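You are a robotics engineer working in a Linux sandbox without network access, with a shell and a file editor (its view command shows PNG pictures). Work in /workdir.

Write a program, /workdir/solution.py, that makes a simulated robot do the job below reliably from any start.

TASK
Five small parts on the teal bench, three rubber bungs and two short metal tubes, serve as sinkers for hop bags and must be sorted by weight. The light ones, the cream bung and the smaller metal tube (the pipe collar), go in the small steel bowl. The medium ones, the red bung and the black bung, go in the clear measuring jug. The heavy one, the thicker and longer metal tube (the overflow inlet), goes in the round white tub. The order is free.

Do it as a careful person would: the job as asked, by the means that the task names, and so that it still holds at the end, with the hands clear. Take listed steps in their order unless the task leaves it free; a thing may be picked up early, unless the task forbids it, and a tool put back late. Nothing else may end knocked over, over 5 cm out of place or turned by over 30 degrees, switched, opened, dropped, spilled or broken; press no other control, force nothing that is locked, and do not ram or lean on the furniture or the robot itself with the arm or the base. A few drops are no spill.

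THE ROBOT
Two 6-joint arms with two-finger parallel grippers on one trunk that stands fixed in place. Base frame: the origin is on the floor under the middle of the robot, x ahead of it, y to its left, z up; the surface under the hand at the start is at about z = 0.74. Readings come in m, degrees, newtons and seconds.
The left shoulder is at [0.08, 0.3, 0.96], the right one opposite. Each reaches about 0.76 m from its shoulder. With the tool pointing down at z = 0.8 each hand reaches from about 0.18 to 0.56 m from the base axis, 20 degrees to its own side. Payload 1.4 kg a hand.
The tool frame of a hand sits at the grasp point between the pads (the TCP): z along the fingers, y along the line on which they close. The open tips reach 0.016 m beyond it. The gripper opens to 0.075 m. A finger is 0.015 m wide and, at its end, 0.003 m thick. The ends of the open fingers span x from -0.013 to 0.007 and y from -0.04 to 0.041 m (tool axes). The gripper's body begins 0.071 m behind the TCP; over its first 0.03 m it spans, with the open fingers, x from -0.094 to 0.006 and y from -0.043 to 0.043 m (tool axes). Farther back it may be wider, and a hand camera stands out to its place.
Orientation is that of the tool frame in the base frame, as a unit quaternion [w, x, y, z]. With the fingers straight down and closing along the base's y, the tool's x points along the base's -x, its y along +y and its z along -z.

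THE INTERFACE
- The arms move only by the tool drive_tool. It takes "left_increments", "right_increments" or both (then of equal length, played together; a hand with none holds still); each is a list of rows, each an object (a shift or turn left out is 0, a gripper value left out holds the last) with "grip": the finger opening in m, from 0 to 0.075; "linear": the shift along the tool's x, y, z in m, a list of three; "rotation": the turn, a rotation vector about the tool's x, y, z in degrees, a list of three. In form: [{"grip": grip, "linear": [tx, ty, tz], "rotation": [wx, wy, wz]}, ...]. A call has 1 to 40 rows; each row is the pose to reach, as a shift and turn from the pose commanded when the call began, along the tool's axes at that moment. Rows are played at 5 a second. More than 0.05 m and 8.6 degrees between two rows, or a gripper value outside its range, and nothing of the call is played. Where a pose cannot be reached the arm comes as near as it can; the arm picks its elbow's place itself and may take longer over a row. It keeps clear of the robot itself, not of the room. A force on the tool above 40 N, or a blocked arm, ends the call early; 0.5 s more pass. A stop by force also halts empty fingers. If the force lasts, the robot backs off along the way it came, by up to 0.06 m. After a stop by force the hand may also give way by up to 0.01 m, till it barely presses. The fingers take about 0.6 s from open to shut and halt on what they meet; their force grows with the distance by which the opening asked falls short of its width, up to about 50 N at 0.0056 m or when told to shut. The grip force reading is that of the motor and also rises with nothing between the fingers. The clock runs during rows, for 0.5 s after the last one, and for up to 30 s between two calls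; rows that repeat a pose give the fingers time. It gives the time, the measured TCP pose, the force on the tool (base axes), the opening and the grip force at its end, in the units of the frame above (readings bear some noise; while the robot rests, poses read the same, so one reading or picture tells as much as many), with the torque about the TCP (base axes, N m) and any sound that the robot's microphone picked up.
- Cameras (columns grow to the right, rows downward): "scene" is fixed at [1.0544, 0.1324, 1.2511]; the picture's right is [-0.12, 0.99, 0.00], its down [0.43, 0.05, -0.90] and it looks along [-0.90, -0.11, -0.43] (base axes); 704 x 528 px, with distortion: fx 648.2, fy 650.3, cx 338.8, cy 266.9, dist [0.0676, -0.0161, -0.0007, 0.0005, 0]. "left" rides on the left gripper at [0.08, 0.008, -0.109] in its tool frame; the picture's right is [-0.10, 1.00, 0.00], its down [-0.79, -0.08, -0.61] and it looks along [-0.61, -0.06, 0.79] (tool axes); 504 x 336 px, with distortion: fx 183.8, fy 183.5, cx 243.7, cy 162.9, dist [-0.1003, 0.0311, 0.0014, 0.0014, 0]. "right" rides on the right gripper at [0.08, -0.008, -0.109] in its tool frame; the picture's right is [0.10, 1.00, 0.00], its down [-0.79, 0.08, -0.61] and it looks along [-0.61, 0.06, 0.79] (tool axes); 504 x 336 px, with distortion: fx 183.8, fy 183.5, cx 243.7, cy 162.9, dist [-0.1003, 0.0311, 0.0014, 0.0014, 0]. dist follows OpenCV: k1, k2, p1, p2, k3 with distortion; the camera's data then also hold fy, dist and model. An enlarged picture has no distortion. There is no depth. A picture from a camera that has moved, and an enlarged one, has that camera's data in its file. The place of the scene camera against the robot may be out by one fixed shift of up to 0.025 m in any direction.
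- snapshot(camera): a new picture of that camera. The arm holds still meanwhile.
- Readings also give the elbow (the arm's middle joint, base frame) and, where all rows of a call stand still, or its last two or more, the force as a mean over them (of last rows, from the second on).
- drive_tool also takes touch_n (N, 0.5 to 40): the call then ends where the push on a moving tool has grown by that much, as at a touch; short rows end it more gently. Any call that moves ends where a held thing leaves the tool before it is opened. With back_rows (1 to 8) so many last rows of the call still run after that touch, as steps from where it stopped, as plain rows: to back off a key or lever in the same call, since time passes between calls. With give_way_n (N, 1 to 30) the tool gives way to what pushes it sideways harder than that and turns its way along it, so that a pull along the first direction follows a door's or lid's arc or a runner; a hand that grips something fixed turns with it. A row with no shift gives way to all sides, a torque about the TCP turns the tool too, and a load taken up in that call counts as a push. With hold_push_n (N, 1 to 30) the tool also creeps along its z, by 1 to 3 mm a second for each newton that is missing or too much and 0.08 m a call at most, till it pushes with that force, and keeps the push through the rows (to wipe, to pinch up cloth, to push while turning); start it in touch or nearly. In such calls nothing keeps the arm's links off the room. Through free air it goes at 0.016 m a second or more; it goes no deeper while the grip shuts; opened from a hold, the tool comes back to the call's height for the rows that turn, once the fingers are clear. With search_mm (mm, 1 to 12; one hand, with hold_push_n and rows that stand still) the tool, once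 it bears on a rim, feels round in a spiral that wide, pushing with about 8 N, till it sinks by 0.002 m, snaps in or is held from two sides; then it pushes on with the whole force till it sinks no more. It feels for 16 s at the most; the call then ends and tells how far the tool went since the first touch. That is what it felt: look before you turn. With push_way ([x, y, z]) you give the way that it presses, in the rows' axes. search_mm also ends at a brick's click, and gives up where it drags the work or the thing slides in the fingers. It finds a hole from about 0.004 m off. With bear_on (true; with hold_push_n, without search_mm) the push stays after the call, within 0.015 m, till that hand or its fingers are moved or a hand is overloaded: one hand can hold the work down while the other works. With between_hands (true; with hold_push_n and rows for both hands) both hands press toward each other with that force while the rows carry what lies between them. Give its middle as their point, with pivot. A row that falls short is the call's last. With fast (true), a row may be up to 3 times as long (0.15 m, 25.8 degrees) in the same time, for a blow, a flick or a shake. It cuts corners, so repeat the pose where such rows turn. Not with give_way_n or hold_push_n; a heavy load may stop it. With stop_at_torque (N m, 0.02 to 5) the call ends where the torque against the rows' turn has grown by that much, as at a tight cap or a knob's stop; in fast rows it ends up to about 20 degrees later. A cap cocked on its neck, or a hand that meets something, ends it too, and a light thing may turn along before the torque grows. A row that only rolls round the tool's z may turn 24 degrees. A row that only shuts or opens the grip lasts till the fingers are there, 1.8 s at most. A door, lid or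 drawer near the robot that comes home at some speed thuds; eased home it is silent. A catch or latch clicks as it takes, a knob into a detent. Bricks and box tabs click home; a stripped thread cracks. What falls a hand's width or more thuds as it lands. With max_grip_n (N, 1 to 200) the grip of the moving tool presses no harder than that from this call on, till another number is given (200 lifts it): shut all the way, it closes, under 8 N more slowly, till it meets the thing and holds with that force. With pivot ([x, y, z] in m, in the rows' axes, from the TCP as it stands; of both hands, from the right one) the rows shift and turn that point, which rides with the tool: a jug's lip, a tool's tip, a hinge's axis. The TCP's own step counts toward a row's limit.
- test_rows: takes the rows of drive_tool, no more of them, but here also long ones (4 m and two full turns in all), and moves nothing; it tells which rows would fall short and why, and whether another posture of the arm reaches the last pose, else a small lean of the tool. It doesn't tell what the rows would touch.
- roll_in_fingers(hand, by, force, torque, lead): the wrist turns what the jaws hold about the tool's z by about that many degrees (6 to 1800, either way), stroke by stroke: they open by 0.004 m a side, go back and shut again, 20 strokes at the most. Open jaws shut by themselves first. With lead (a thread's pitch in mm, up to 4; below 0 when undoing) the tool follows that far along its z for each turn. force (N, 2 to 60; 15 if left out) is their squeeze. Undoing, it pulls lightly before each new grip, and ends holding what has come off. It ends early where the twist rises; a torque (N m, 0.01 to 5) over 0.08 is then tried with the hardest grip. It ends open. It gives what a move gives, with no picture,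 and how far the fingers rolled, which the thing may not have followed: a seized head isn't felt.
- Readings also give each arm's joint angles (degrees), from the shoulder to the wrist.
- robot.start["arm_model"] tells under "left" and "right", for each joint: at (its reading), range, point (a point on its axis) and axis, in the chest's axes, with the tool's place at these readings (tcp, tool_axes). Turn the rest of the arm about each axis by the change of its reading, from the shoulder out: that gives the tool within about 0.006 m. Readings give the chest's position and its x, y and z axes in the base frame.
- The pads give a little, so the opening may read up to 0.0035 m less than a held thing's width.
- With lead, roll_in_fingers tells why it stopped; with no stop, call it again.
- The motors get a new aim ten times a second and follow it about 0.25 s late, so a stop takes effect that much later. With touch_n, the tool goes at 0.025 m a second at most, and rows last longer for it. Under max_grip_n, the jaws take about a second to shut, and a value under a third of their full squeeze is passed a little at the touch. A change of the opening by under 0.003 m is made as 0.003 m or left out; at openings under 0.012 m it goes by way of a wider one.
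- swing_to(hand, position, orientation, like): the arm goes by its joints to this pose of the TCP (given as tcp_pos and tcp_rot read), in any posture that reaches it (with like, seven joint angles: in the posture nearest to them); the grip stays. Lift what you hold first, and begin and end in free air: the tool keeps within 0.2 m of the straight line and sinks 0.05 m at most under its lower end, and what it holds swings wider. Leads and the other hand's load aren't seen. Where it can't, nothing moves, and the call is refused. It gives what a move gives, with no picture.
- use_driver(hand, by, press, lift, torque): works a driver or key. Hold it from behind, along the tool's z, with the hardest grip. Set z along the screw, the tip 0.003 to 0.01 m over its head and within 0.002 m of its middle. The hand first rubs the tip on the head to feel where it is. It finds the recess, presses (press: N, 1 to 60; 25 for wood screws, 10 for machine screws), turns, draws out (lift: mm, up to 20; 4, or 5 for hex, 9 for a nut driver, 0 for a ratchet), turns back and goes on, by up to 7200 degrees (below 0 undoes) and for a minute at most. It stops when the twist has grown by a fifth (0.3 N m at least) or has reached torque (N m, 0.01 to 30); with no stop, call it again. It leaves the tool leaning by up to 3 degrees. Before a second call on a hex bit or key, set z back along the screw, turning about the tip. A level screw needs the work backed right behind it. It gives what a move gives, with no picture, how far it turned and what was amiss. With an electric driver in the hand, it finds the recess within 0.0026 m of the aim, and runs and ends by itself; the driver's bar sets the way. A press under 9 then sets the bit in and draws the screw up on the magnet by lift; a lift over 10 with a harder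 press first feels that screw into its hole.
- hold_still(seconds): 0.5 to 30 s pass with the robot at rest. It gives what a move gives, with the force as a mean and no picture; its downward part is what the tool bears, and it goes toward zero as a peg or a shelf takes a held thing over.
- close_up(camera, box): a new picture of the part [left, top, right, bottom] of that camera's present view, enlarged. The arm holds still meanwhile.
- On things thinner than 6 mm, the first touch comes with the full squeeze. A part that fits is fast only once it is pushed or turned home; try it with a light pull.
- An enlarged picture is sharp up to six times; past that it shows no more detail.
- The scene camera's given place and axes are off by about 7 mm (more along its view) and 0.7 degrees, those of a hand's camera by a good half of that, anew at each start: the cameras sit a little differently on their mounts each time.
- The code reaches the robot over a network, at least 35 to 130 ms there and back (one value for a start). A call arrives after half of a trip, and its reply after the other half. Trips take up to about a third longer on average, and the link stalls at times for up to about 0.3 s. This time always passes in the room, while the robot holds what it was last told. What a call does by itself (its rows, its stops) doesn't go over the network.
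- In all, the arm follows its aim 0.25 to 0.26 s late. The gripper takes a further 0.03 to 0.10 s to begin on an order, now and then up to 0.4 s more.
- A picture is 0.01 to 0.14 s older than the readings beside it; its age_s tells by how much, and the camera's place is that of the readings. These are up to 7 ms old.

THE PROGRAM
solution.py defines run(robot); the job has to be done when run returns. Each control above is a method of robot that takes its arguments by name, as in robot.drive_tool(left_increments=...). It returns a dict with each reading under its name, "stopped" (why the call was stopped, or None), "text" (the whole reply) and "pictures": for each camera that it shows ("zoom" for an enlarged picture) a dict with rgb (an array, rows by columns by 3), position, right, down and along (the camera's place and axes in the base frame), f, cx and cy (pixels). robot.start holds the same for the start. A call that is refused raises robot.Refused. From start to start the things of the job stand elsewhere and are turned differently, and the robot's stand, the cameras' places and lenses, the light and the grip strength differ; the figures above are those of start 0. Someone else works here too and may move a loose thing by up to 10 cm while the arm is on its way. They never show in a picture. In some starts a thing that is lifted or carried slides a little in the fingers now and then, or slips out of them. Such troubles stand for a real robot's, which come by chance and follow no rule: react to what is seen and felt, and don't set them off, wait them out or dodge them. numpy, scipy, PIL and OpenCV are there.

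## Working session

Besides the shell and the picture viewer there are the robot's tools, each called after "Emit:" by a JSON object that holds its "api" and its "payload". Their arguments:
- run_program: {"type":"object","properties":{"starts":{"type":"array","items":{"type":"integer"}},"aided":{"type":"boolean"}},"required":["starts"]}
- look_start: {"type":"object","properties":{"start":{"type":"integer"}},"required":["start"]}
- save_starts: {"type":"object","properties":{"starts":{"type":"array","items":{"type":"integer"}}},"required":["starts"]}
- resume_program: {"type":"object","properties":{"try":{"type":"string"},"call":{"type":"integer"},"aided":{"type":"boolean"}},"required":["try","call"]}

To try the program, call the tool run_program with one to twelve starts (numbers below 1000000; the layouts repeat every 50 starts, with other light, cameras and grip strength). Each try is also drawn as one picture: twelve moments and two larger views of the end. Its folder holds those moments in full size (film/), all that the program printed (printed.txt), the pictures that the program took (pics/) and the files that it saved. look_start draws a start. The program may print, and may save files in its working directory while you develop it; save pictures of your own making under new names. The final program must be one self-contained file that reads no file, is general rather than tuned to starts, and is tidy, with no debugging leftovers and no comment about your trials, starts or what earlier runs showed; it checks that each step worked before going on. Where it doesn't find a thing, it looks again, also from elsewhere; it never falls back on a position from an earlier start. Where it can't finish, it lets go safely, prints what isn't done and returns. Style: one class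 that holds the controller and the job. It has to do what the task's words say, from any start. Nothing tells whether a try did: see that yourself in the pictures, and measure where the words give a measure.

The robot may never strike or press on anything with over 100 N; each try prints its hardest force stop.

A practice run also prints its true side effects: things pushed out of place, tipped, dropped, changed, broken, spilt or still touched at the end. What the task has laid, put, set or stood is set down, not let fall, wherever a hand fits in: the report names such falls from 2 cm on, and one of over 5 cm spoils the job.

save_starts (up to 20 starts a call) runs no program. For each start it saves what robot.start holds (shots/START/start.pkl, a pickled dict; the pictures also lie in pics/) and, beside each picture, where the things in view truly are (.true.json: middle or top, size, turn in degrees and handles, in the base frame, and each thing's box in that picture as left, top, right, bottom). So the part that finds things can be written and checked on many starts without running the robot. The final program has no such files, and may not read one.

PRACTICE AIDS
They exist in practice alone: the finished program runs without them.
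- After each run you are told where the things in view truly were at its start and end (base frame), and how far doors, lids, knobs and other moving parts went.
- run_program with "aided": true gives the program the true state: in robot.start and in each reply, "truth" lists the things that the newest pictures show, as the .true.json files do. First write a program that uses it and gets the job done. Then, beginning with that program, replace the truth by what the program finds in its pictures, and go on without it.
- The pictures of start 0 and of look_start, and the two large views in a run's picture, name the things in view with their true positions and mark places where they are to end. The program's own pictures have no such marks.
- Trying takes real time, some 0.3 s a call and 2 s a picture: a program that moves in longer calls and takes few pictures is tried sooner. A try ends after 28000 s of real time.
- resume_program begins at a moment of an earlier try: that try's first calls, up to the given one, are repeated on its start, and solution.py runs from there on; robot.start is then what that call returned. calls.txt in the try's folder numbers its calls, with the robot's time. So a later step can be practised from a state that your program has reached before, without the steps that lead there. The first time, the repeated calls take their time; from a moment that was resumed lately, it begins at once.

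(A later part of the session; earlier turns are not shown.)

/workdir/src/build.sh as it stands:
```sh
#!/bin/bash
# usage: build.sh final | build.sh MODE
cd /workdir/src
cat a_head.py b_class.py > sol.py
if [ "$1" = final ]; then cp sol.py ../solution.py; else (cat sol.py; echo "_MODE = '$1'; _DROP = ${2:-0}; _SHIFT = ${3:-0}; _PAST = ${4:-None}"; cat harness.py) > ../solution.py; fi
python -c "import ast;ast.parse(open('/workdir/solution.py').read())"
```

View /workdir/runs/037_start46/film.png

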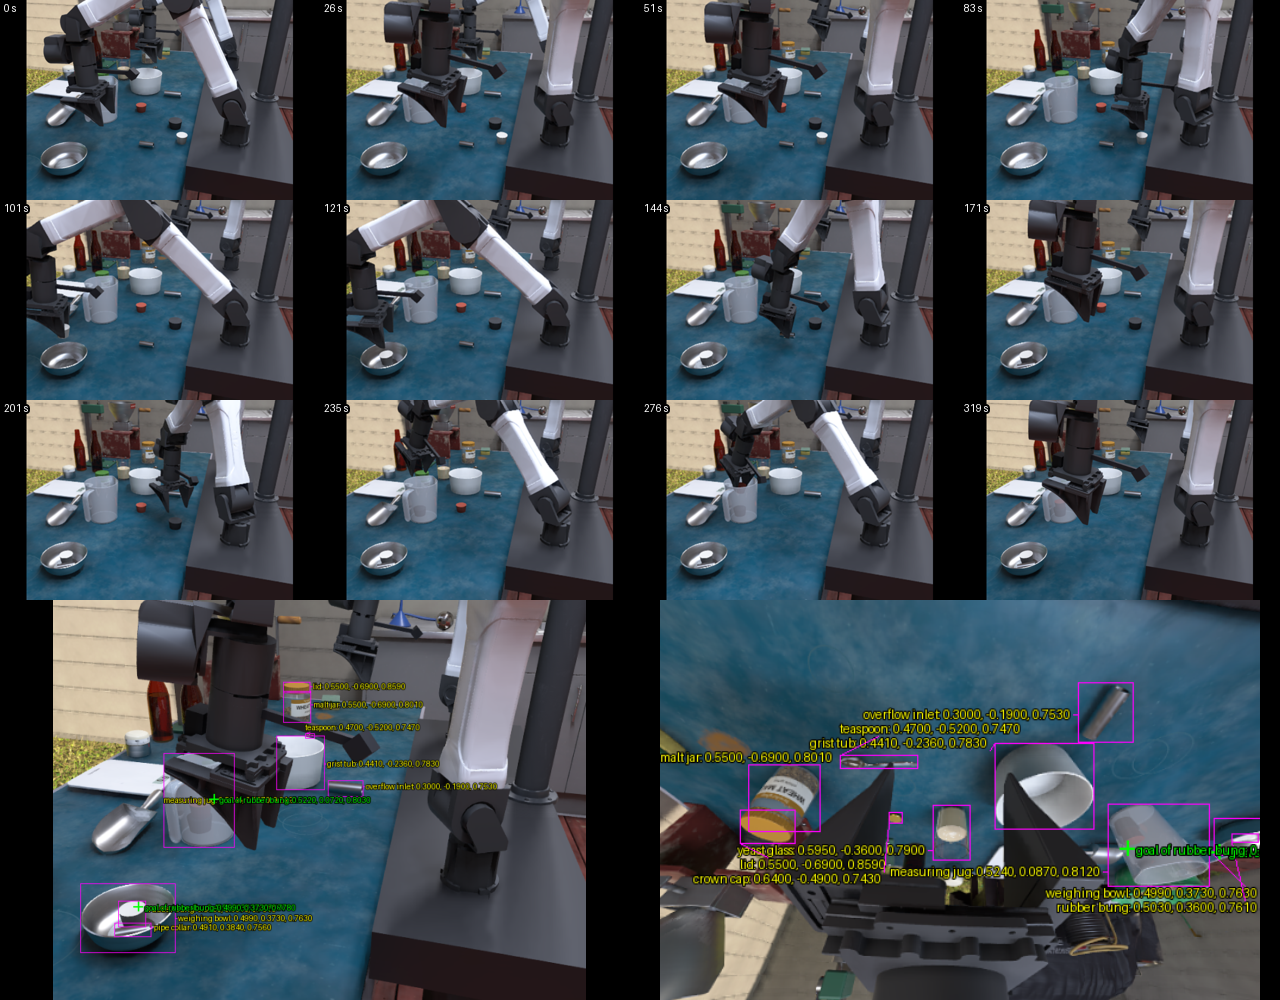

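View /tmp/v0.png

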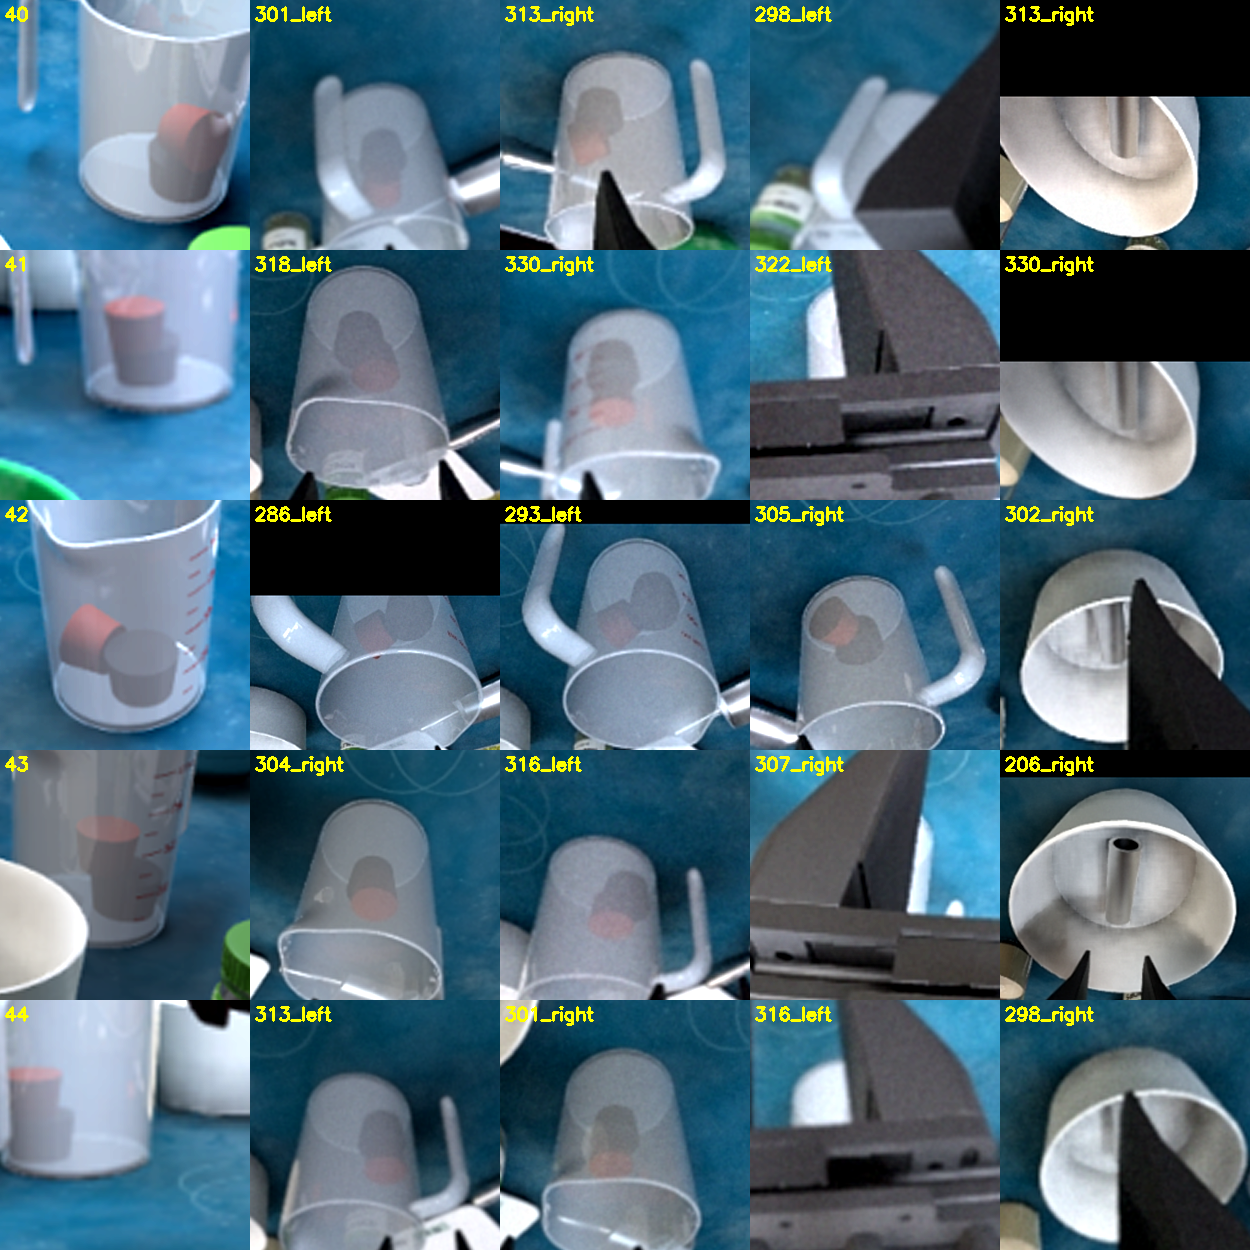

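View /tmp/v1.png

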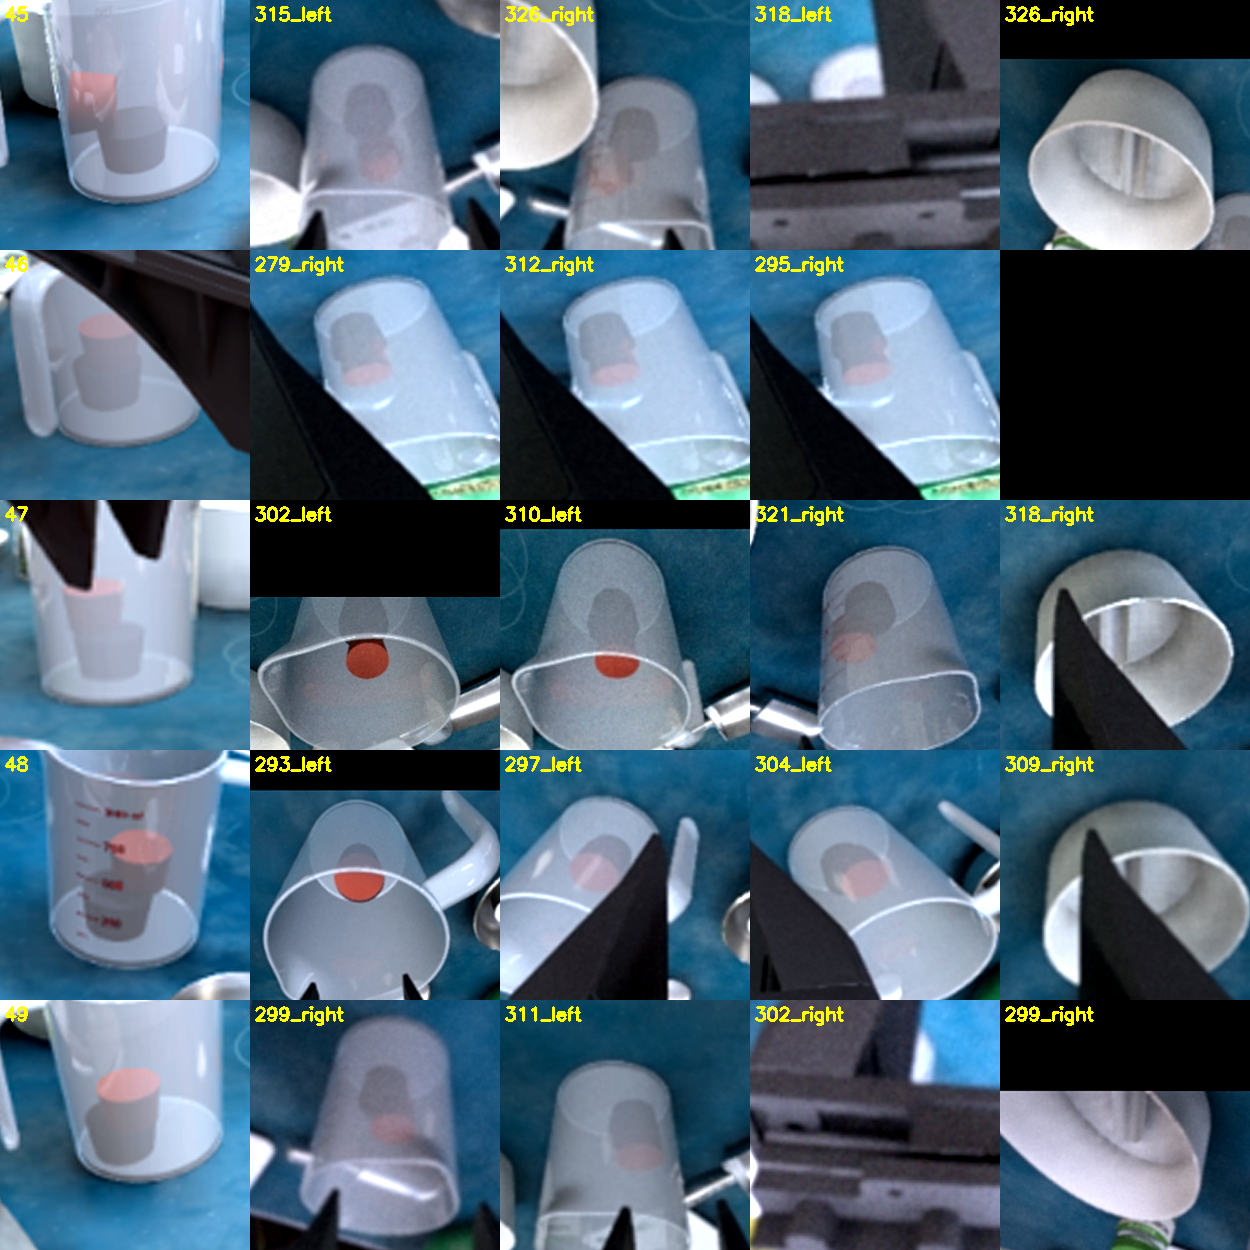

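```bash
cd /workdir && cat src/harness.py; ls src dev
```

```text
# ======================= DEV HARNESS =======================
import pickle as _pickle, time as _time, traceback as _tb
np.set_printoptions(suppress=True, precision=3, linewidth=200)
_NAMES = {'pipe collar': 'pipe collar', 'overflow inlet': 'overflow inlet', 'weighing bowl': 'steel bowl', 'measuring jug': 'measuring jug', 'grist tub': 'white tub'}
def _truth_update(T, r):
    for o in r.get('truth', []):
        n = _NAMES.get(o['name'])
        if o['name'] == 'rubber bung':
            n = {36: 'cream bung', 42: 'red bung', 48: 'black bung'}.get(round(max(o['size']) * 1000))
        if n: T[n] = o
class _Spy:
    def __init__(s, robot):
        s.robot = robot; s.start = robot.start; s.Refused = robot.Refused; s.log = [('start', {}, robot.start)]; s.T = {}; s.out = []; s.clock = 0; s.sorter = None; s.rng = np.random.default_rng()
        _truth_update(s.T, robot.start)
    def say(s, *a):
        s.out.append(f'[{len(s.log)-1:3d} t={s.clock:6.1f}] ' + ' '.join(str(x) for x in a))
    def inject(s, name, kw):
        if name != 'drive_tool' or not _DROP or s.sorter is None: return kw
        for a in s.sorter.arms:
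            key = a.name + '_increments'
            if a.load and key in kw and 'linear' in kw[key][0] and len(kw[key]) > 3:
                p = a.load.part
                if not hasattr(p, '_drop'): p._drop = int(s.rng.choice([2, 2, 2, 2])) if s.rng.random() < _DROP else 0
                p._drop -= 1
                if p._drop == 0:
                    m = int(s.rng.integers(max(2, int(0.25 * len(kw[key]))), max(3, int(0.7 * len(kw[key])))))
                    rows = [dict(r) for r in kw[key][:m]]
                    rows += [dict(rows[-1])]
                    rows[-2]['grip'] = min(0.075, a.load.width + 0.012)
                    r = s.robot.drive_tool(**{key: rows}); s.say('   INJECTED DROP', p.name, r[a.name + '_tcp_pos'], r['stopped'], [l for l in r['text'].split('\n') if 'sound' in l.lower() or 'heard' in l.lower()])
                    return {key: [dict(grip=0.0)] * 3}
        return kw
    def __getattr__(s, name):
        def call(**kw):
            kw = s.inject(name, kw)
            r = getattr(s.robot, name)(**kw); s.log.append((name, kw, r)); s.clock = r.get('clock', s.clock)
            old = dict(s.T); _truth_update(s.T, r)
            for n in old:
                d = np.array(s.T[n]['centre']) - old[n]['centre']
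                held = [a for a in s.sorter.arms if a.load and a.load.part.name == n] if getattr(s, 'sorter', None) else []
                if held and held[0].name + '_tcp_pos' in r:
                    w, x, y, z = r[held[0].name + '_tcp_rot']; R = Rotation.from_quat([x, y, z, w]).as_matrix()
                    s.sorter.reading = r
                    (tcp,), (R,) = true_tool(held[0], s.sorter.joints(held[0]), held[0].errors)
                    e = (np.array(s.T[n]['centre']) - tcp) @ R - held[0].load.points.mean(0)
                    prev = getattr(held[0].load, '_e', None)
                    if prev is None or np.linalg.norm(e - prev) > 0.003:
                        held[0].load._e = e; s.say('      in hand', n, (1000 * e).round(), 'w', r[held[0].name + '_gripper_width'], s.T[n]['centre'], s.T[n].get('tilt'))
                elif np.linalg.norm(d) > 0.002: s.say('      truth', n, old[n]['centre'], '->', s.T[n]['centre'], s.T[n].get('yaw'), s.T[n].get('tilt'))
            if name == 'test_rows' and 'fall short' in r['text']: s.say('   test_rows:', r['text'][:160].replace('\n', ' '))
            if r.get('stopped'): s.say('   STOPPED:', r['stopped'][:70])
            snd = [l for l in r.get('text', '').split('\n') if 'sound' in l.lower() or 'heard' in l.lower()]
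            if snd: s.say('   SOUND:', snd)
            return r
        return call
def _trace(spy):
    def wrap(name, after):
        f = getattr(Sorter, name)
        def g(self, *a, **k):
            t = _time.process_time()
            try: r = f(self, *a, **k)
            except Exception as e:
                if name in ('sort', 'inspect'): spy.say('!!', name, repr(e))
                raise
            m = after(self, r, *a, **k)
            if m is not None: spy.say(name, m, f'({_time.process_time()-t:.1f}s)')
            return r
        setattr(Sorter, name, g)
    def things(self):
        o = []
        for t in self.things:
            if t.state in ('found', 'lost'):
                e = ''
                if t.place is not None and t.name in spy.T and t.state == 'found':
                    c = np.array(spy.T[t.name]['centre'][:2])
                    if t is self.jug: c = c + 0.0145 * directions(spy.T[t.name]['yaw'] + _JUGYAW)
                    e = '%+.0f,%+.0f' % tuple(1000 * (t.place[:2] - c))
                o.append(t.name.split()[0][:5] + ('?' if t.state == 'lost' else '*' if t.views and t.views[-1] is self._last else '.') + e)
        return ' '.join(o)
    def looked(self, view, arm):
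        self._last = view
        p, a = true_camera(arm, view.joints[None], arm.errors)
        return f"{arm.name[0]} {self.pose(arm)} stray {1000*np.linalg.norm(view.place-p[0]):.1f}mm {np.degrees(np.linalg.norm(turn_between(view.axes,a[0]))):.2f} {'tied' if view is self.views[-1] else 'FREE'} | {things(self)}"
    def calibrated(self, r):
        self._last = None
        return ' '.join(f'{a.name} tips {len(a.tips)} dq {np.degrees(a.errors[:6]).round(1)} mount {(1000*a.errors[11:14]).round(1)}' for a in self.arms) + '\n   ' + things(self) + '\n   ' + ' '.join(f'{t.name}{t.place}' for t in self.things)
    wrap('look', looked); wrap('calibrate', calibrated)
    plan = lambda self, r, *a, **k: None if k.get('ask') is False else (f'{r.pose} hover {r.hover[2]:.3f} open {r.opening:.3f} cost {r.cost:.1f}' if r else 'NONE')
    wrap('plan_grasp', plan); wrap('plan_release', plan); wrap('plan_rest', plan)
    wrap('choose_arm', lambda self, r, part, v: f'=== {part.name} {part.place} {part.posture} {r[0].name} pitch {r[2]}')
    wrap('descend', lambda self, r, arm, goal: f'off {((self.pose(arm)-goal)*[1000,1000,1000,1,1]).round(1)} F {self.reading[arm.name+"_force"]} elbow {self.reading[arm.name+"_joint angles"][3]}')
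    wrap('grip', lambda self, r, arm, o: f"{o:.3f} -> {self.opening(arm)} {self.reading[arm.name+'_gripper_force']}N")
    wrap('search', lambda self, r, thing, views, within: f'{thing.name} views {len(views)} within {within} score {r[0]:.2f} {r[1]} {r[2]}')
    wrap('sort', lambda *a: None); wrap('inspect', lambda *a: 'ok')
    release = Sorter.plan_release
    def shifted(self, arm, vessel, earlier=None):
        if _SHIFT and earlier is None and not hasattr(vessel, '_shifted') and (vessel is self.jug or spy.rng.random() < 0.7):
            vessel._shifted = True
            for _ in range(200):
                d = spy.rng.uniform(0.04, 0.1) * directions(spy.rng.uniform(0, 360)); xy = vessel.place[:2] + d
                if 0.36 < xy[0] < max(0.56, vessel.place[0]) and all(gap_to(o, xy) > vessel.size[1] + 0.005 for o in self.things if o is not vessel and o.state == 'found'):
                    self.settle(vessel, np.r_[xy, 0], 'upright') if vessel is not self.jug else None
                    vessel.place = np.r_[xy, 0]; vessel.views = []
                    spy.say('   INJECTED SHIFT', vessel.name, d); break
        return release(self, arm, vessel, earlier)
    Sorter.plan_release = shifted
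_JUGYAW = 180
def _past(spy, run, upto):
    g = {}; exec(open(f'/workdir/runs/{run}/solution.py').read().split("\n_MODE = ")[0], g)
    log = _pickle.load(open(f'/workdir/runs/{run}/log.pkl', 'rb'))[:upto + 1]
    class Stop(BaseException): pass
    class R:
        Refused = spy.Refused; start = log[0][2]; i = 0
        def __getattr__(s, name):
            def call(**kw):
                s.i += 1
                if s.i > upto: raise Stop
                assert log[s.i][0] == name; _truth_update(spy.T, log[s.i][2])
                return log[s.i][2]
            return call
    old = g['Sorter'](R())
    try: old.work()
    except Stop: pass
    new = Sorter.__new__(Sorter); new.__dict__.update(old.__dict__); new.robot = spy; new.calibrate = lambda: None
    for p in new.parts: p.postures = PARTS[p.name]['postures']
    return new
def run(robot):
    spy = _Spy(robot); _trace(spy); t = _time.process_time()
    try:
        s = spy.sorter = _past(spy, *_PAST) if _PAST else Sorter(spy)
        getattr(s, _MODE)()
    except Exception:
        spy.say(_tb.format_exc()); print(_tb.format_exc()[-600:])
    spy.say('cpu', _time.process_time() - t)
    print('calls', len(spy.log), 'clock', spy.clock, 'cpu %.0f' % (_time.process_time() - t))
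    _pickle.dump(spy.log, open('log.pkl', 'wb')); open('trace.txt', 'w').write('\n'.join(spy.out) + '\n')
dev:
b_class_025.py
ba.py
ctl.py
final_028.py
final_037.py
fit.py
handvis.py
kin.py
m0.png
m1.png
montage.py
plat.py
shape.py
t1.py
t2.py
t3.py
tab.py
tex.py
tips.py
vis.py

src:
a_head.py
b_class.py
build.sh
cast.py
cast2.py
cover.py
cover2.py
coversum.py
endstate.py
ev.py
ev2.py
ev3.py
ev4.py
ev_events.sh
forces.py
fz.py
harness.py
margins.py
moves.py
rep.py
replay.py
show.py
sol.py
stats.py
stress.py
t1.py
tips.py
verify.py
```

```bash
cd /workdir && src/build.sh work 0 0
```

```text
(no output)
```

Emit:
{"api": "run_program", "payload": {"starts": [46,42,48], "aided": true}}

```text
start 46: the program ran to its end; ended at 327 s after 302 calls; force stops 0; side effects: none; picture: runs/038_start46/film.png
truly, at the start (base frame, m): pipe collar middle [0.31, 0.22, 0.749], turned -90.0 degrees; weighing bowl middle [0.499, 0.373, 0.763], turned -86.0 degrees; rubber bung middle [0.206, 0.167, 0.754], turned 160.0 degrees; rubber bung middle [0.397, -0.015, 0.754], turned -81.0 degrees; measuring jug middle [0.522, 0.088, 0.812], turned 80.0 degrees; rubber bung middle [0.243, 0.077, 0.754], turned 50.0 degrees; overflow inlet middle [0.3, -0.19, 0.753], turned -90.0 degrees; grist tub middle [0.441, -0.236, 0.783], turned 8.0 degrees; yeast glass middle [0.595, -0.36, 0.79], turned -90.0 degrees; lid middle [0.625, -0.16, 0.829], turned -83.0 degrees; teaspoon middle [0.47, -0.52, 0.747], turned -85.0 degrees; grain scoop middle [0.665, 0.08, 0.761], turned -87.0 degrees; grain bowl middle [0.779, 0.351, 0.79], turned -75.0 degrees; beer bottle middle [0.78, -0.43, 0.853], turned -67.0 degrees; lid middle [0.55, -0.69, 0.859], turned -102.0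 degrees; malt jar middle [0.55, -0.69, 0.801], turned -102.0 degrees
truly, at the end (base frame, m): pipe collar middle [0.506, 0.353, 0.756], turned -72.0 degrees; weighing bowl middle [0.499, 0.373, 0.763], turned -86.0 degrees; rubber bung middle [0.494, 0.388, 0.761], turned -77.0 degrees; measuring jug middle [0.524, 0.087, 0.812], turned 80.0 degrees; rubber bung middle [0.543, 0.06, 0.758], turned 67.0 degrees; overflow inlet middle [0.3, -0.19, 0.753], turned -90.0 degrees; grist tub middle [0.441, -0.236, 0.783], turned 8.0 degrees; teaspoon middle [0.47, -0.52, 0.747], turned -85.0 degrees; yeast glass middle [0.595, -0.36, 0.79], turned -90.0 degrees; lid middle [0.55, -0.69, 0.859], turned -102.0 degrees; malt jar middle [0.55, -0.69, 0.801], turned -102.0 degrees; crown cap middle [0.64, -0.49, 0.743], turned -90.0 degrees; lid middle [0.625, -0.16, 0.829], turned -83.0 degrees
truly, parts that move: kitchen scale tare button slides from 0 (shut) to 2 (open) mm: -0 at the start, -0 to -0 on the way, -0 at the end; dial turns from 0 (shut) to 355 (open) degrees: 0 at the start, 0 to 0 on the way, 0 at the end
Setback: the right hand finds no room.
Setback: the right hand finds no room.
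Setback: the right hand finds no room.
Setback: the right hand finds no room.
Setback: the right hand finds no room.
Setback: the right hand finds no room.
Setback: the right hand finds no room.
Setback: the right hand finds no room.
Setback: the right hand finds no room.
Not done: the overflow inlet is not in the white tub.
calls 303 clock 327.1 cpu 60

start 42: the program ran to its end; ended at 334 s after 277 calls; force stops 0; side effects: none; picture: runs/038_start42/film.png
truly, at the start (base frame, m): pipe collar middle [0.36, 0.22, 0.749], turned -90.0 degrees; weighing bowl middle [0.426, 0.34, 0.763], turned 119.0 degrees; rubber bung middle [0.329, 0.099, 0.754], turned -3.0 degrees; rubber bung middle [0.253, -0.14, 0.754], turned -45.0 degrees; measuring jug middle [0.5, 0.009, 0.812], turned -176.0 degrees; rubber bung middle [0.272, 0.016, 0.754], turned -138.0 degrees; overflow inlet middle [0.35, -0.19, 0.753], turned -90.0 degrees; grist tub middle [0.514, -0.234, 0.783], turned 96.0 degrees; yeast glass middle [0.645, -0.36, 0.79], turned -90.0 degrees; teaspoon middle [0.52, -0.52, 0.747], turned -85.0 degrees; lid middle [0.675, -0.16, 0.829], turned -83.0 degrees; hop jar middle [0.675, -0.16, 0.786], turned -83.0 degrees; kitchen scale tare button middle [0.764, -0.175, 0.759], slid to -0.0 (shut 0.0, open 0.002); grain scoop middle [0.715, 0.08, 0.761], turned -87.0 degrees; lid middle [0.6, -0.69, 0.859], turned -102.0 degrees; malt jar middle [0.6, -0.69, 0.801], turned -102.0 degrees
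truly, at the end (base frame, m): pipe collar middle [0.424, 0.357, 0.756], turned -94.0 degrees; weighing bowl middle [0.426, 0.34, 0.763], turned 119.0 degrees; rubber bung middle [0.425, 0.324, 0.761], turned 28.0 degrees; measuring jug middle [0.505, 0.01, 0.812], turned -176.0 degrees; grist tub middle [0.514, -0.234, 0.783], turned 96.0 degrees; teaspoon middle [0.52, -0.52, 0.747], turned -85.0 degrees; middle bench drawer middle [0.4, -0.24, 0.628], slid to 0.0 (shut 0.0, open 0.34); yeast glass middle [0.645, -0.36, 0.79], turned -90.0 degrees; lid middle [0.6, -0.69, 0.859], turned -102.0 degrees; malt jar middle [0.6, -0.69, 0.801], turned -102.0 degrees
truly, parts that move: kitchen scale tare button slides from 0 (shut) to 2 (open) mm: -0 at the start, -0 to -0 on the way, -0 at the end; left bench drawer slides from 0 (shut) to 340 (open) mm: 0 at the start, 0 to 0 on the way, 0 at the end; middle bench drawer slides from 0 (shut) to 340 (open) mm: 0 at the start, 0 to 0 on the way, 0 at the end
calls 278 clock 333.5 cpu 60

start 48: the program ran to its end; ended at 336 s after 281 calls; force stops 0; side effects: none; picture: runs/038_start48/film.png
truly, at the start (base frame, m): pipe collar middle [0.36, 0.22, 0.749], turned -90.0 degrees; weighing bowl middle [0.572, 0.316, 0.763], turned 152.0 degrees; rubber bung middle [0.367, 0.085, 0.754], turned 52.0 degrees; rubber bung middle [0.266, -0.128, 0.754], turned 52.0 degrees; measuring jug middle [0.548, 0.111, 0.812], turned 110.0 degrees; rubber bung middle [0.362, 0.008, 0.754], turned -45.0 degrees; overflow inlet middle [0.35, -0.19, 0.753], turned -90.0 degrees; grist tub middle [0.507, -0.193, 0.783], turned 166.0 degrees; yeast glass middle [0.645, -0.36, 0.79], turned -90.0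 degrees; teaspoon middle [0.52, -0.52, 0.747], turned -85.0 degrees; lid middle [0.675, -0.16, 0.829], turned -83.0 degrees; hop jar middle [0.675, -0.16, 0.786], turned -83.0 degrees; crown cap middle [0.69, -0.49, 0.743], turned -90.0 degrees; grain scoop middle [0.715, 0.08, 0.761], turned -87.0 degrees; kitchen scale tare button middle [0.764, -0.175, 0.759], slid to -0.0 (shut 0.0, open 0.002); crown cap middle [0.69, -0.55, 0.743], turned -90.0 degrees
truly, at the end (base frame, m): pipe collar middle [0.568, 0.332, 0.756], turned -76.0 degrees; weighing bowl middle [0.572, 0.316, 0.763], turned 152.0 degrees; rubber bung middle [0.573, 0.299, 0.761], turned 112.0 degrees; measuring jug middle [0.553, 0.109, 0.812], turned 110.0 degrees; overflow inlet middle [0.508, -0.196, 0.757], turned -75.0 degrees; grist tub middle [0.507, -0.193, 0.783], turned 166.0 degrees; teaspoon middle [0.52, -0.52, 0.747], turned -85.0 degrees; middle bench drawer middle [0.4, -0.24, 0.628], slid to 0.0 (shut 0.0, open 0.34); yeast glass middle [0.645, -0.36, 0.79], turned -90.0 degrees; lid middle [0.6, -0.69, 0.859], turned -102.0 degrees; malt jar middle [0.6, -0.69, 0.801], turned -102.0 degrees
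truly, parts that move: kitchen scale tare button slides from 0 (shut) to 2 (open) mm: -0 at the start, -0 to -0 on the way, -0 at the end; middle bench drawer slides from 0 (shut) to 340 (open) mm: 0 at the start, 0 to 0 on the way, 0 at the end
calls 282 clock 335.6 cpu 68
```

```bash
cd /workdir && grep -n -A28 "=== overflow" runs/038_start46/trace.txt | head -60 | cut -c1-260; sed -n 1,12p runs/038_start46/trace.txt | cut -c1-420
```

```text
72:[129 t= 175.0] choose_arm === overflow inlet [ 0.3   -0.19   0.506] lying right pitch 15 (0.1s)
73-[132 t= 180.1] grip 0.075 -> 0.075 0.0N (0.0s)
74-[135 t= 183.7] look r [ 0.293 -0.19   0.931  1.175 19.966] stray 0.7mm 0.14 tied | white*+2,-2 steel.+0,+2 measu*+1,+1 black*-0,-1 red*+2,-1 overf*+0,-1 (0.7s)
75-[136 t= 183.7]    test_rows: right hand would fall short: row 11, 12, 13, 14, 15, 16 (row 11: the arm would meet the robot's body; short by 0.007 m and 0.0 degrees; no clear posture reaches
76-[137 t= 183.7]    test_rows: right hand would fall short: row 11, 12, 13, 14, 15, 16 (row 11: the arm would meet the robot's body; short by 0.007 m and 0.0 degrees; no clear posture reaches
77-[138 t= 183.7]    test_rows: right hand would fall short: row 16 (row 16: the arm would meet the robot's body; short by 0.021 m and 0.0 degrees; no clear posture reaches the last pose from 
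78-[139 t= 183.7]    test_rows: right hand would fall short: row 16 (row 16: the arm would meet the robot's body; short by 0.021 m and 0.0 degrees; no clear posture reaches the last pose from 
79-[139 t= 183.7] plan_grasp NONE (0.0s)
80-[139 t= 183.7] !! sort RuntimeError('the right hand finds no room')
81:[139 t= 183.7] choose_arm === overflow inlet [ 0.3   -0.191  0.39 ] lying right pitch 15 (0.0s)
82-[140 t= 186.3] grip 0.075 -> 0.075 0.1N (0.0s)
83-[143 t= 187.5] look r [ 0.294 -0.192  0.93   0.345 20.103] stray 0.6mm 0.09 tied | white*+2,-2 steel.+0,+2 measu*+2,+1 black*-0,-1 red*+1,-0 overf*+1,-1 (0.7s)
84-[144 t= 187.5]    test_rows: right hand would fall short: row 11, 12, 13, 14, 15, 16 (row 11: the arm would meet the robot's body; short by 0.006 m and 0.0 degrees; no clear posture reaches
85-[145 t= 187.5]    test_rows: right hand would fall short: row 11, 12, 13, 14, 15, 16 (row 11: the arm would meet the robot's body; short by 0.006 m and 0.0 degrees; no clear posture reaches
86-[146 t= 187.5]    test_rows: right hand would fall short: row 16 (row 16: the arm would meet the robot's body; short by 0.022 m and 0.0 degrees; no clear posture reaches the last pose from 
87-[147 t= 187.5]    test_rows: right hand would fall short: row 16 (row 16: the arm would meet the robot's body; short by 0.022 m and 0.0 degrees; no clear posture reaches the last pose from 
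88-[147 t= 187.5] plan_grasp NONE (0.0s)
89-[147 t= 187.5] !! sort RuntimeError('the right hand finds no room')
90:[147 t= 187.5] choose_arm === overflow inlet [ 0.301 -0.191  0.374] lying right pitch 15 (0.1s)
91-[148 t= 190.1] grip 0.075 -> 0.075 0.1N (0.0s)
92-[151 t= 191.3] look r [ 0.293 -0.191  0.929  0.33  19.858] stray 0.6mm 0.10 tied | white*+2,-2 steel.+0,+2 measu*+1,+1 black*-0,-0 red*+1,+1 overf*+1,-1 (0.7s)
93-[152 t= 191.3]    test_rows: right hand would fall short: row 11, 12, 13, 14, 15, 16 (row 11: the arm would meet the robot's body; short by 0.004 m and 0.0 degrees; no clear posture reaches
94-[153 t= 191.3]    test_rows: right hand would fall short: row 11, 12, 13, 14, 15, 16 (row 11: the arm would meet the robot's body; short by 0.004 m and 0.0 degrees; no clear posture reaches
95-[154 t= 191.3]    test_rows: right hand would fall short: row 16 (row 16: the arm would meet the robot's body; short by 0.019 m and 0.0 degrees; no clear posture reaches the last pose from 
96-[155 t= 191.3]    test_rows: right hand would fall short: row 16 (row 16: the arm would meet the robot's body; short by 0.019 m and 0.0 degrees; no clear posture reaches the last pose from 
97-[155 t= 191.3] plan_grasp NONE (0.0s)
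98-[155 t= 191.3] !! sort RuntimeError('the right hand finds no room')
99-[155 t= 191.3] choose_arm === black bung [0.243 0.077 0.   ] upright left pitch 15 (0.5s)
100-[158 t= 198.7] grip 0.075 -> 0.0746 0.0N (0.0s)
101-[161 t= 203.5] look l [  0.242   0.081   0.93  -75.145   9.983] stray 0.7mm 0.13 tied | white*+2,-2 steel.+0,+2 measu*+1,+1 black*-0,-0 red*+2,+1 overf*+0,-1 (0.6s)
102-[162 t= 203.5]    test_rows: left hand would fall short: row 11, 12, 13, 14, 15, 16 (row 11: the arm would meet the robot's body; short by 0.008 m and 0.0 degrees; no clear posture reaches 
103-[163 t= 203.5]    test_rows: left hand would fall short: row 11, 12, 13, 14, 15, 16 (row 11: the arm would meet the robot's body; short by 0.022 m and 0.0 degrees; no clear posture reaches 
104-[164 t= 203.5] plan_grasp [  0.241   0.079   0.763 -45.      0.   ] hover 0.821 open 0.072 cost 0.6 (0.2s)
105-[167 t= 208.0] look l [  0.241   0.075   0.825 -45.281   0.604] stray 0.8mm 0.15 tied | white.+2,-2 steel.+0,+2 measu.+1,+1 black*-0,-0 red*+2,+0 overf.+0,-1 (0.5s)
106-[168 t= 208.0]    test_rows: left hand would fall short: row 16 (row 16: the arm would meet the robot's body; short by 0.004 m and 0.0 degrees; no clear posture reaches the last pose from h
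107-[169 t= 208.0] plan_grasp [  0.24    0.079   0.763 -45.     -8.   ] hover 0.822 open 0.072 cost 1.7 (0.2s)
108-[172 t= 210.6] look l [  0.24    0.081   0.82  -44.978  -8.253] stray 1.3mm 0.20 tied | white.+2,-2 steel.+0,+2 measu.+1,+1 black*-0,-0 red.+2,+0 overf.+0,-1 (0.5s)
109-[173 t= 210.6] plan_grasp [  0.24    0.079   0.763 -45.     -8.   ] hover 0.822 open 0.072 cost 0.8 (0.2s)
110-[178 t= 216.7] descend off [ 0.9 -1.1 -0.2  0.1  0. ] F [-0.7, 0.4, 1.9] elbow 113.1 (0.0s)
111-[179 t= 216.7] look l [  0.241   0.078   0.763 -44.931  -7.951] stray 1.2mm 0.10 tied | white.+2,-2 steel.+0,+2 measu.+1,+1 black*-0,+0 red.+2,+0 overf.+0,-1 (0.3s)
112-[180 t= 216.7] plan_grasp [  0.24    0.08    0.763 -45.     -8.   ] hover 0.822 open 0.072 cost 0.8 (0.2s)
113-[181 t= 219.9] grip 0.000 -> 0.0422 27.6N (0.0s)
114-[182 t= 221.4]       in hand black bung [-0. -0.  1.] w 0.042 [0.24, 0.08, 0.786] 1
115-[183 t= 221.4] look l [  0.239   0.082   0.795 -44.982  -8.913] stray 1.5mm 0.08 tied | white.+2,-2 steel.+0,+2 measu*+1,+1 red.+2,+0 overf.+0,-1 (0.4s)
116-[184 t= 221.4] plan_release [  0.525   0.072   0.863 -30.     30.   ] hover 0.950 open 0.055 cost 86.5 (0.5s)
117-[186 t= 227.5]       in hand black bung [ 2. -3.  1.] w 0.0422 [0.524, 0.067, 0.95] 37
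118-[187 t= 227.5] look l [  0.521   0.072   0.956 -29.795  29.859] stray 0.9mm 0.29 tied | white*+2,-2 steel.+0,+2 measu*+1,+1 red.+2,+0 overf.+0,-1 (0.4s)
--
154:[250 t= 292.5] choose_arm === overflow inlet [ 0.3   -0.191 -0.242] lying right pitch 15 (0.0s)
155-[253 t= 298.8] grip 0.075 -> 0.075 0.0N (0.0s)
156-[256 t= 302.6] look r [ 0.295 -0.189  0.93  -0.184 19.733] stray 0.3mm 0.09 tied | white*+2,-4 steel.+0,+2 measu*+2,+0 overf*+0,-1 (0.7s)
157-[257 t= 302.6]    test_rows: right hand would fall short: row 11, 12, 13, 14, 15, 16 (row 11: the arm would meet the robot's body; short by 0.007 m and 0.0 degrees; no clear posture reaches
158-[258 t= 302.6]    test_rows: right hand would fall short: row 11, 12, 13, 14, 15, 16 (row 11: the arm would meet the robot's body; short by 0.007 m and 0.0 degrees; no clear posture reaches
159-[259 t= 302.6]    test_rows: right hand would fall short: row 16 (row 16: the arm would meet the robot's body; short by 0.022 m and 0.0 degrees; no clear posture reaches the last pose from 
160-[260 t= 302.6]    test_rows: right hand would fall short: row 16 (row 16: the arm would meet the robot's body; short by 0.022 m and 0.0 degrees; no clear posture reaches the last pose from 
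161-[260 t= 302.6] plan_grasp NONE (0.0s)
162-[260 t= 302.6] !! sort RuntimeError('the right hand finds no room')
163:[260 t= 302.6] choose_arm === overflow inlet [ 0.3   -0.191 -0.599] lying right pitch 15 (0.0s)
164-[261 t= 305.2] grip 0.075 -> 0.075 0.0N (0.0s)
165-[264 t= 306.4] look r [ 0.294 -0.191  0.93  -0.291 19.73 ] stray 0.3mm 0.06 tied | white*+2,-4 steel.+0,+2 measu*+2,+0 overf*+0,-1 (0.7s)
[ 40 t=  51.1] search white tub views 14 within None score 0.77 [ 0.442 -0.239  0.   ] upright (0.1s)
[ 40 t=  51.1] search steel bowl views 14 within None score 0.91 [0.499 0.375 0.   ] upright (0.2s)
[ 40 t=  51.1] search measuring jug views 14 within None score 0.72 [0.521 0.075 0.   ] upright (0.2s)
[ 40 t=  51.1] search black bung views 14 within None score 0.94 [0.242 0.077 0.   ] upright (0.2s)
[ 40 t=  51.1] search red bung views 14 within None score 0.98 [ 0.398 -0.015  0.   ] upright (0.2s)
[ 40 t=  51.1] search cream bung views 14 within None score 0.69 [0.205 0.17  0.   ] upright (5.3s)
[ 40 t=  51.1] search overflow inlet views 14 within None score 0.91 [ 0.3   -0.191  0.932] lying (3.0s)
[ 40 t=  51.1] search pipe collar views 14 within None score 0.89 [ 0.309  0.222 -0.396] lying (2.5s)
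[ 40 t=  51.1] calibrate left tips 2 dq [-0.4  1.  -0.9  4.2  0.4 -1. ] mount [-4.5 -3.4  2.7] right tips 2 dq [-0.2  0.5 -1.3  0.   0.1  4.1] mount [-0.4  0.5  1.3]
   white.+1,-3 steel.+0,+2 measu.+1,+1 black.-1,+0 red.+1,-0 cream.-1,+3 overf.+0,-1 pipe.-1,+2
   white tub[ 0.442 -0.239  0.   ] steel bowl[0.499 0.375 0.   ] measuring jug[0.521 0.075 0.   ] black bung[0.242 0.077 0.   ] red bung[ 0.398 -0.015  0.   ] cream bung[0.205 0.17  0.   ] overflow inlet[ 0.3   -0.191  0.932] pipe collar[ 0.309  0.222 -0.396] (17.2s)
[ 40 t=  51.1] choose_arm === cream bung [0.205 0.17  0.   ] upright left pitch 15 (0.5s)
```

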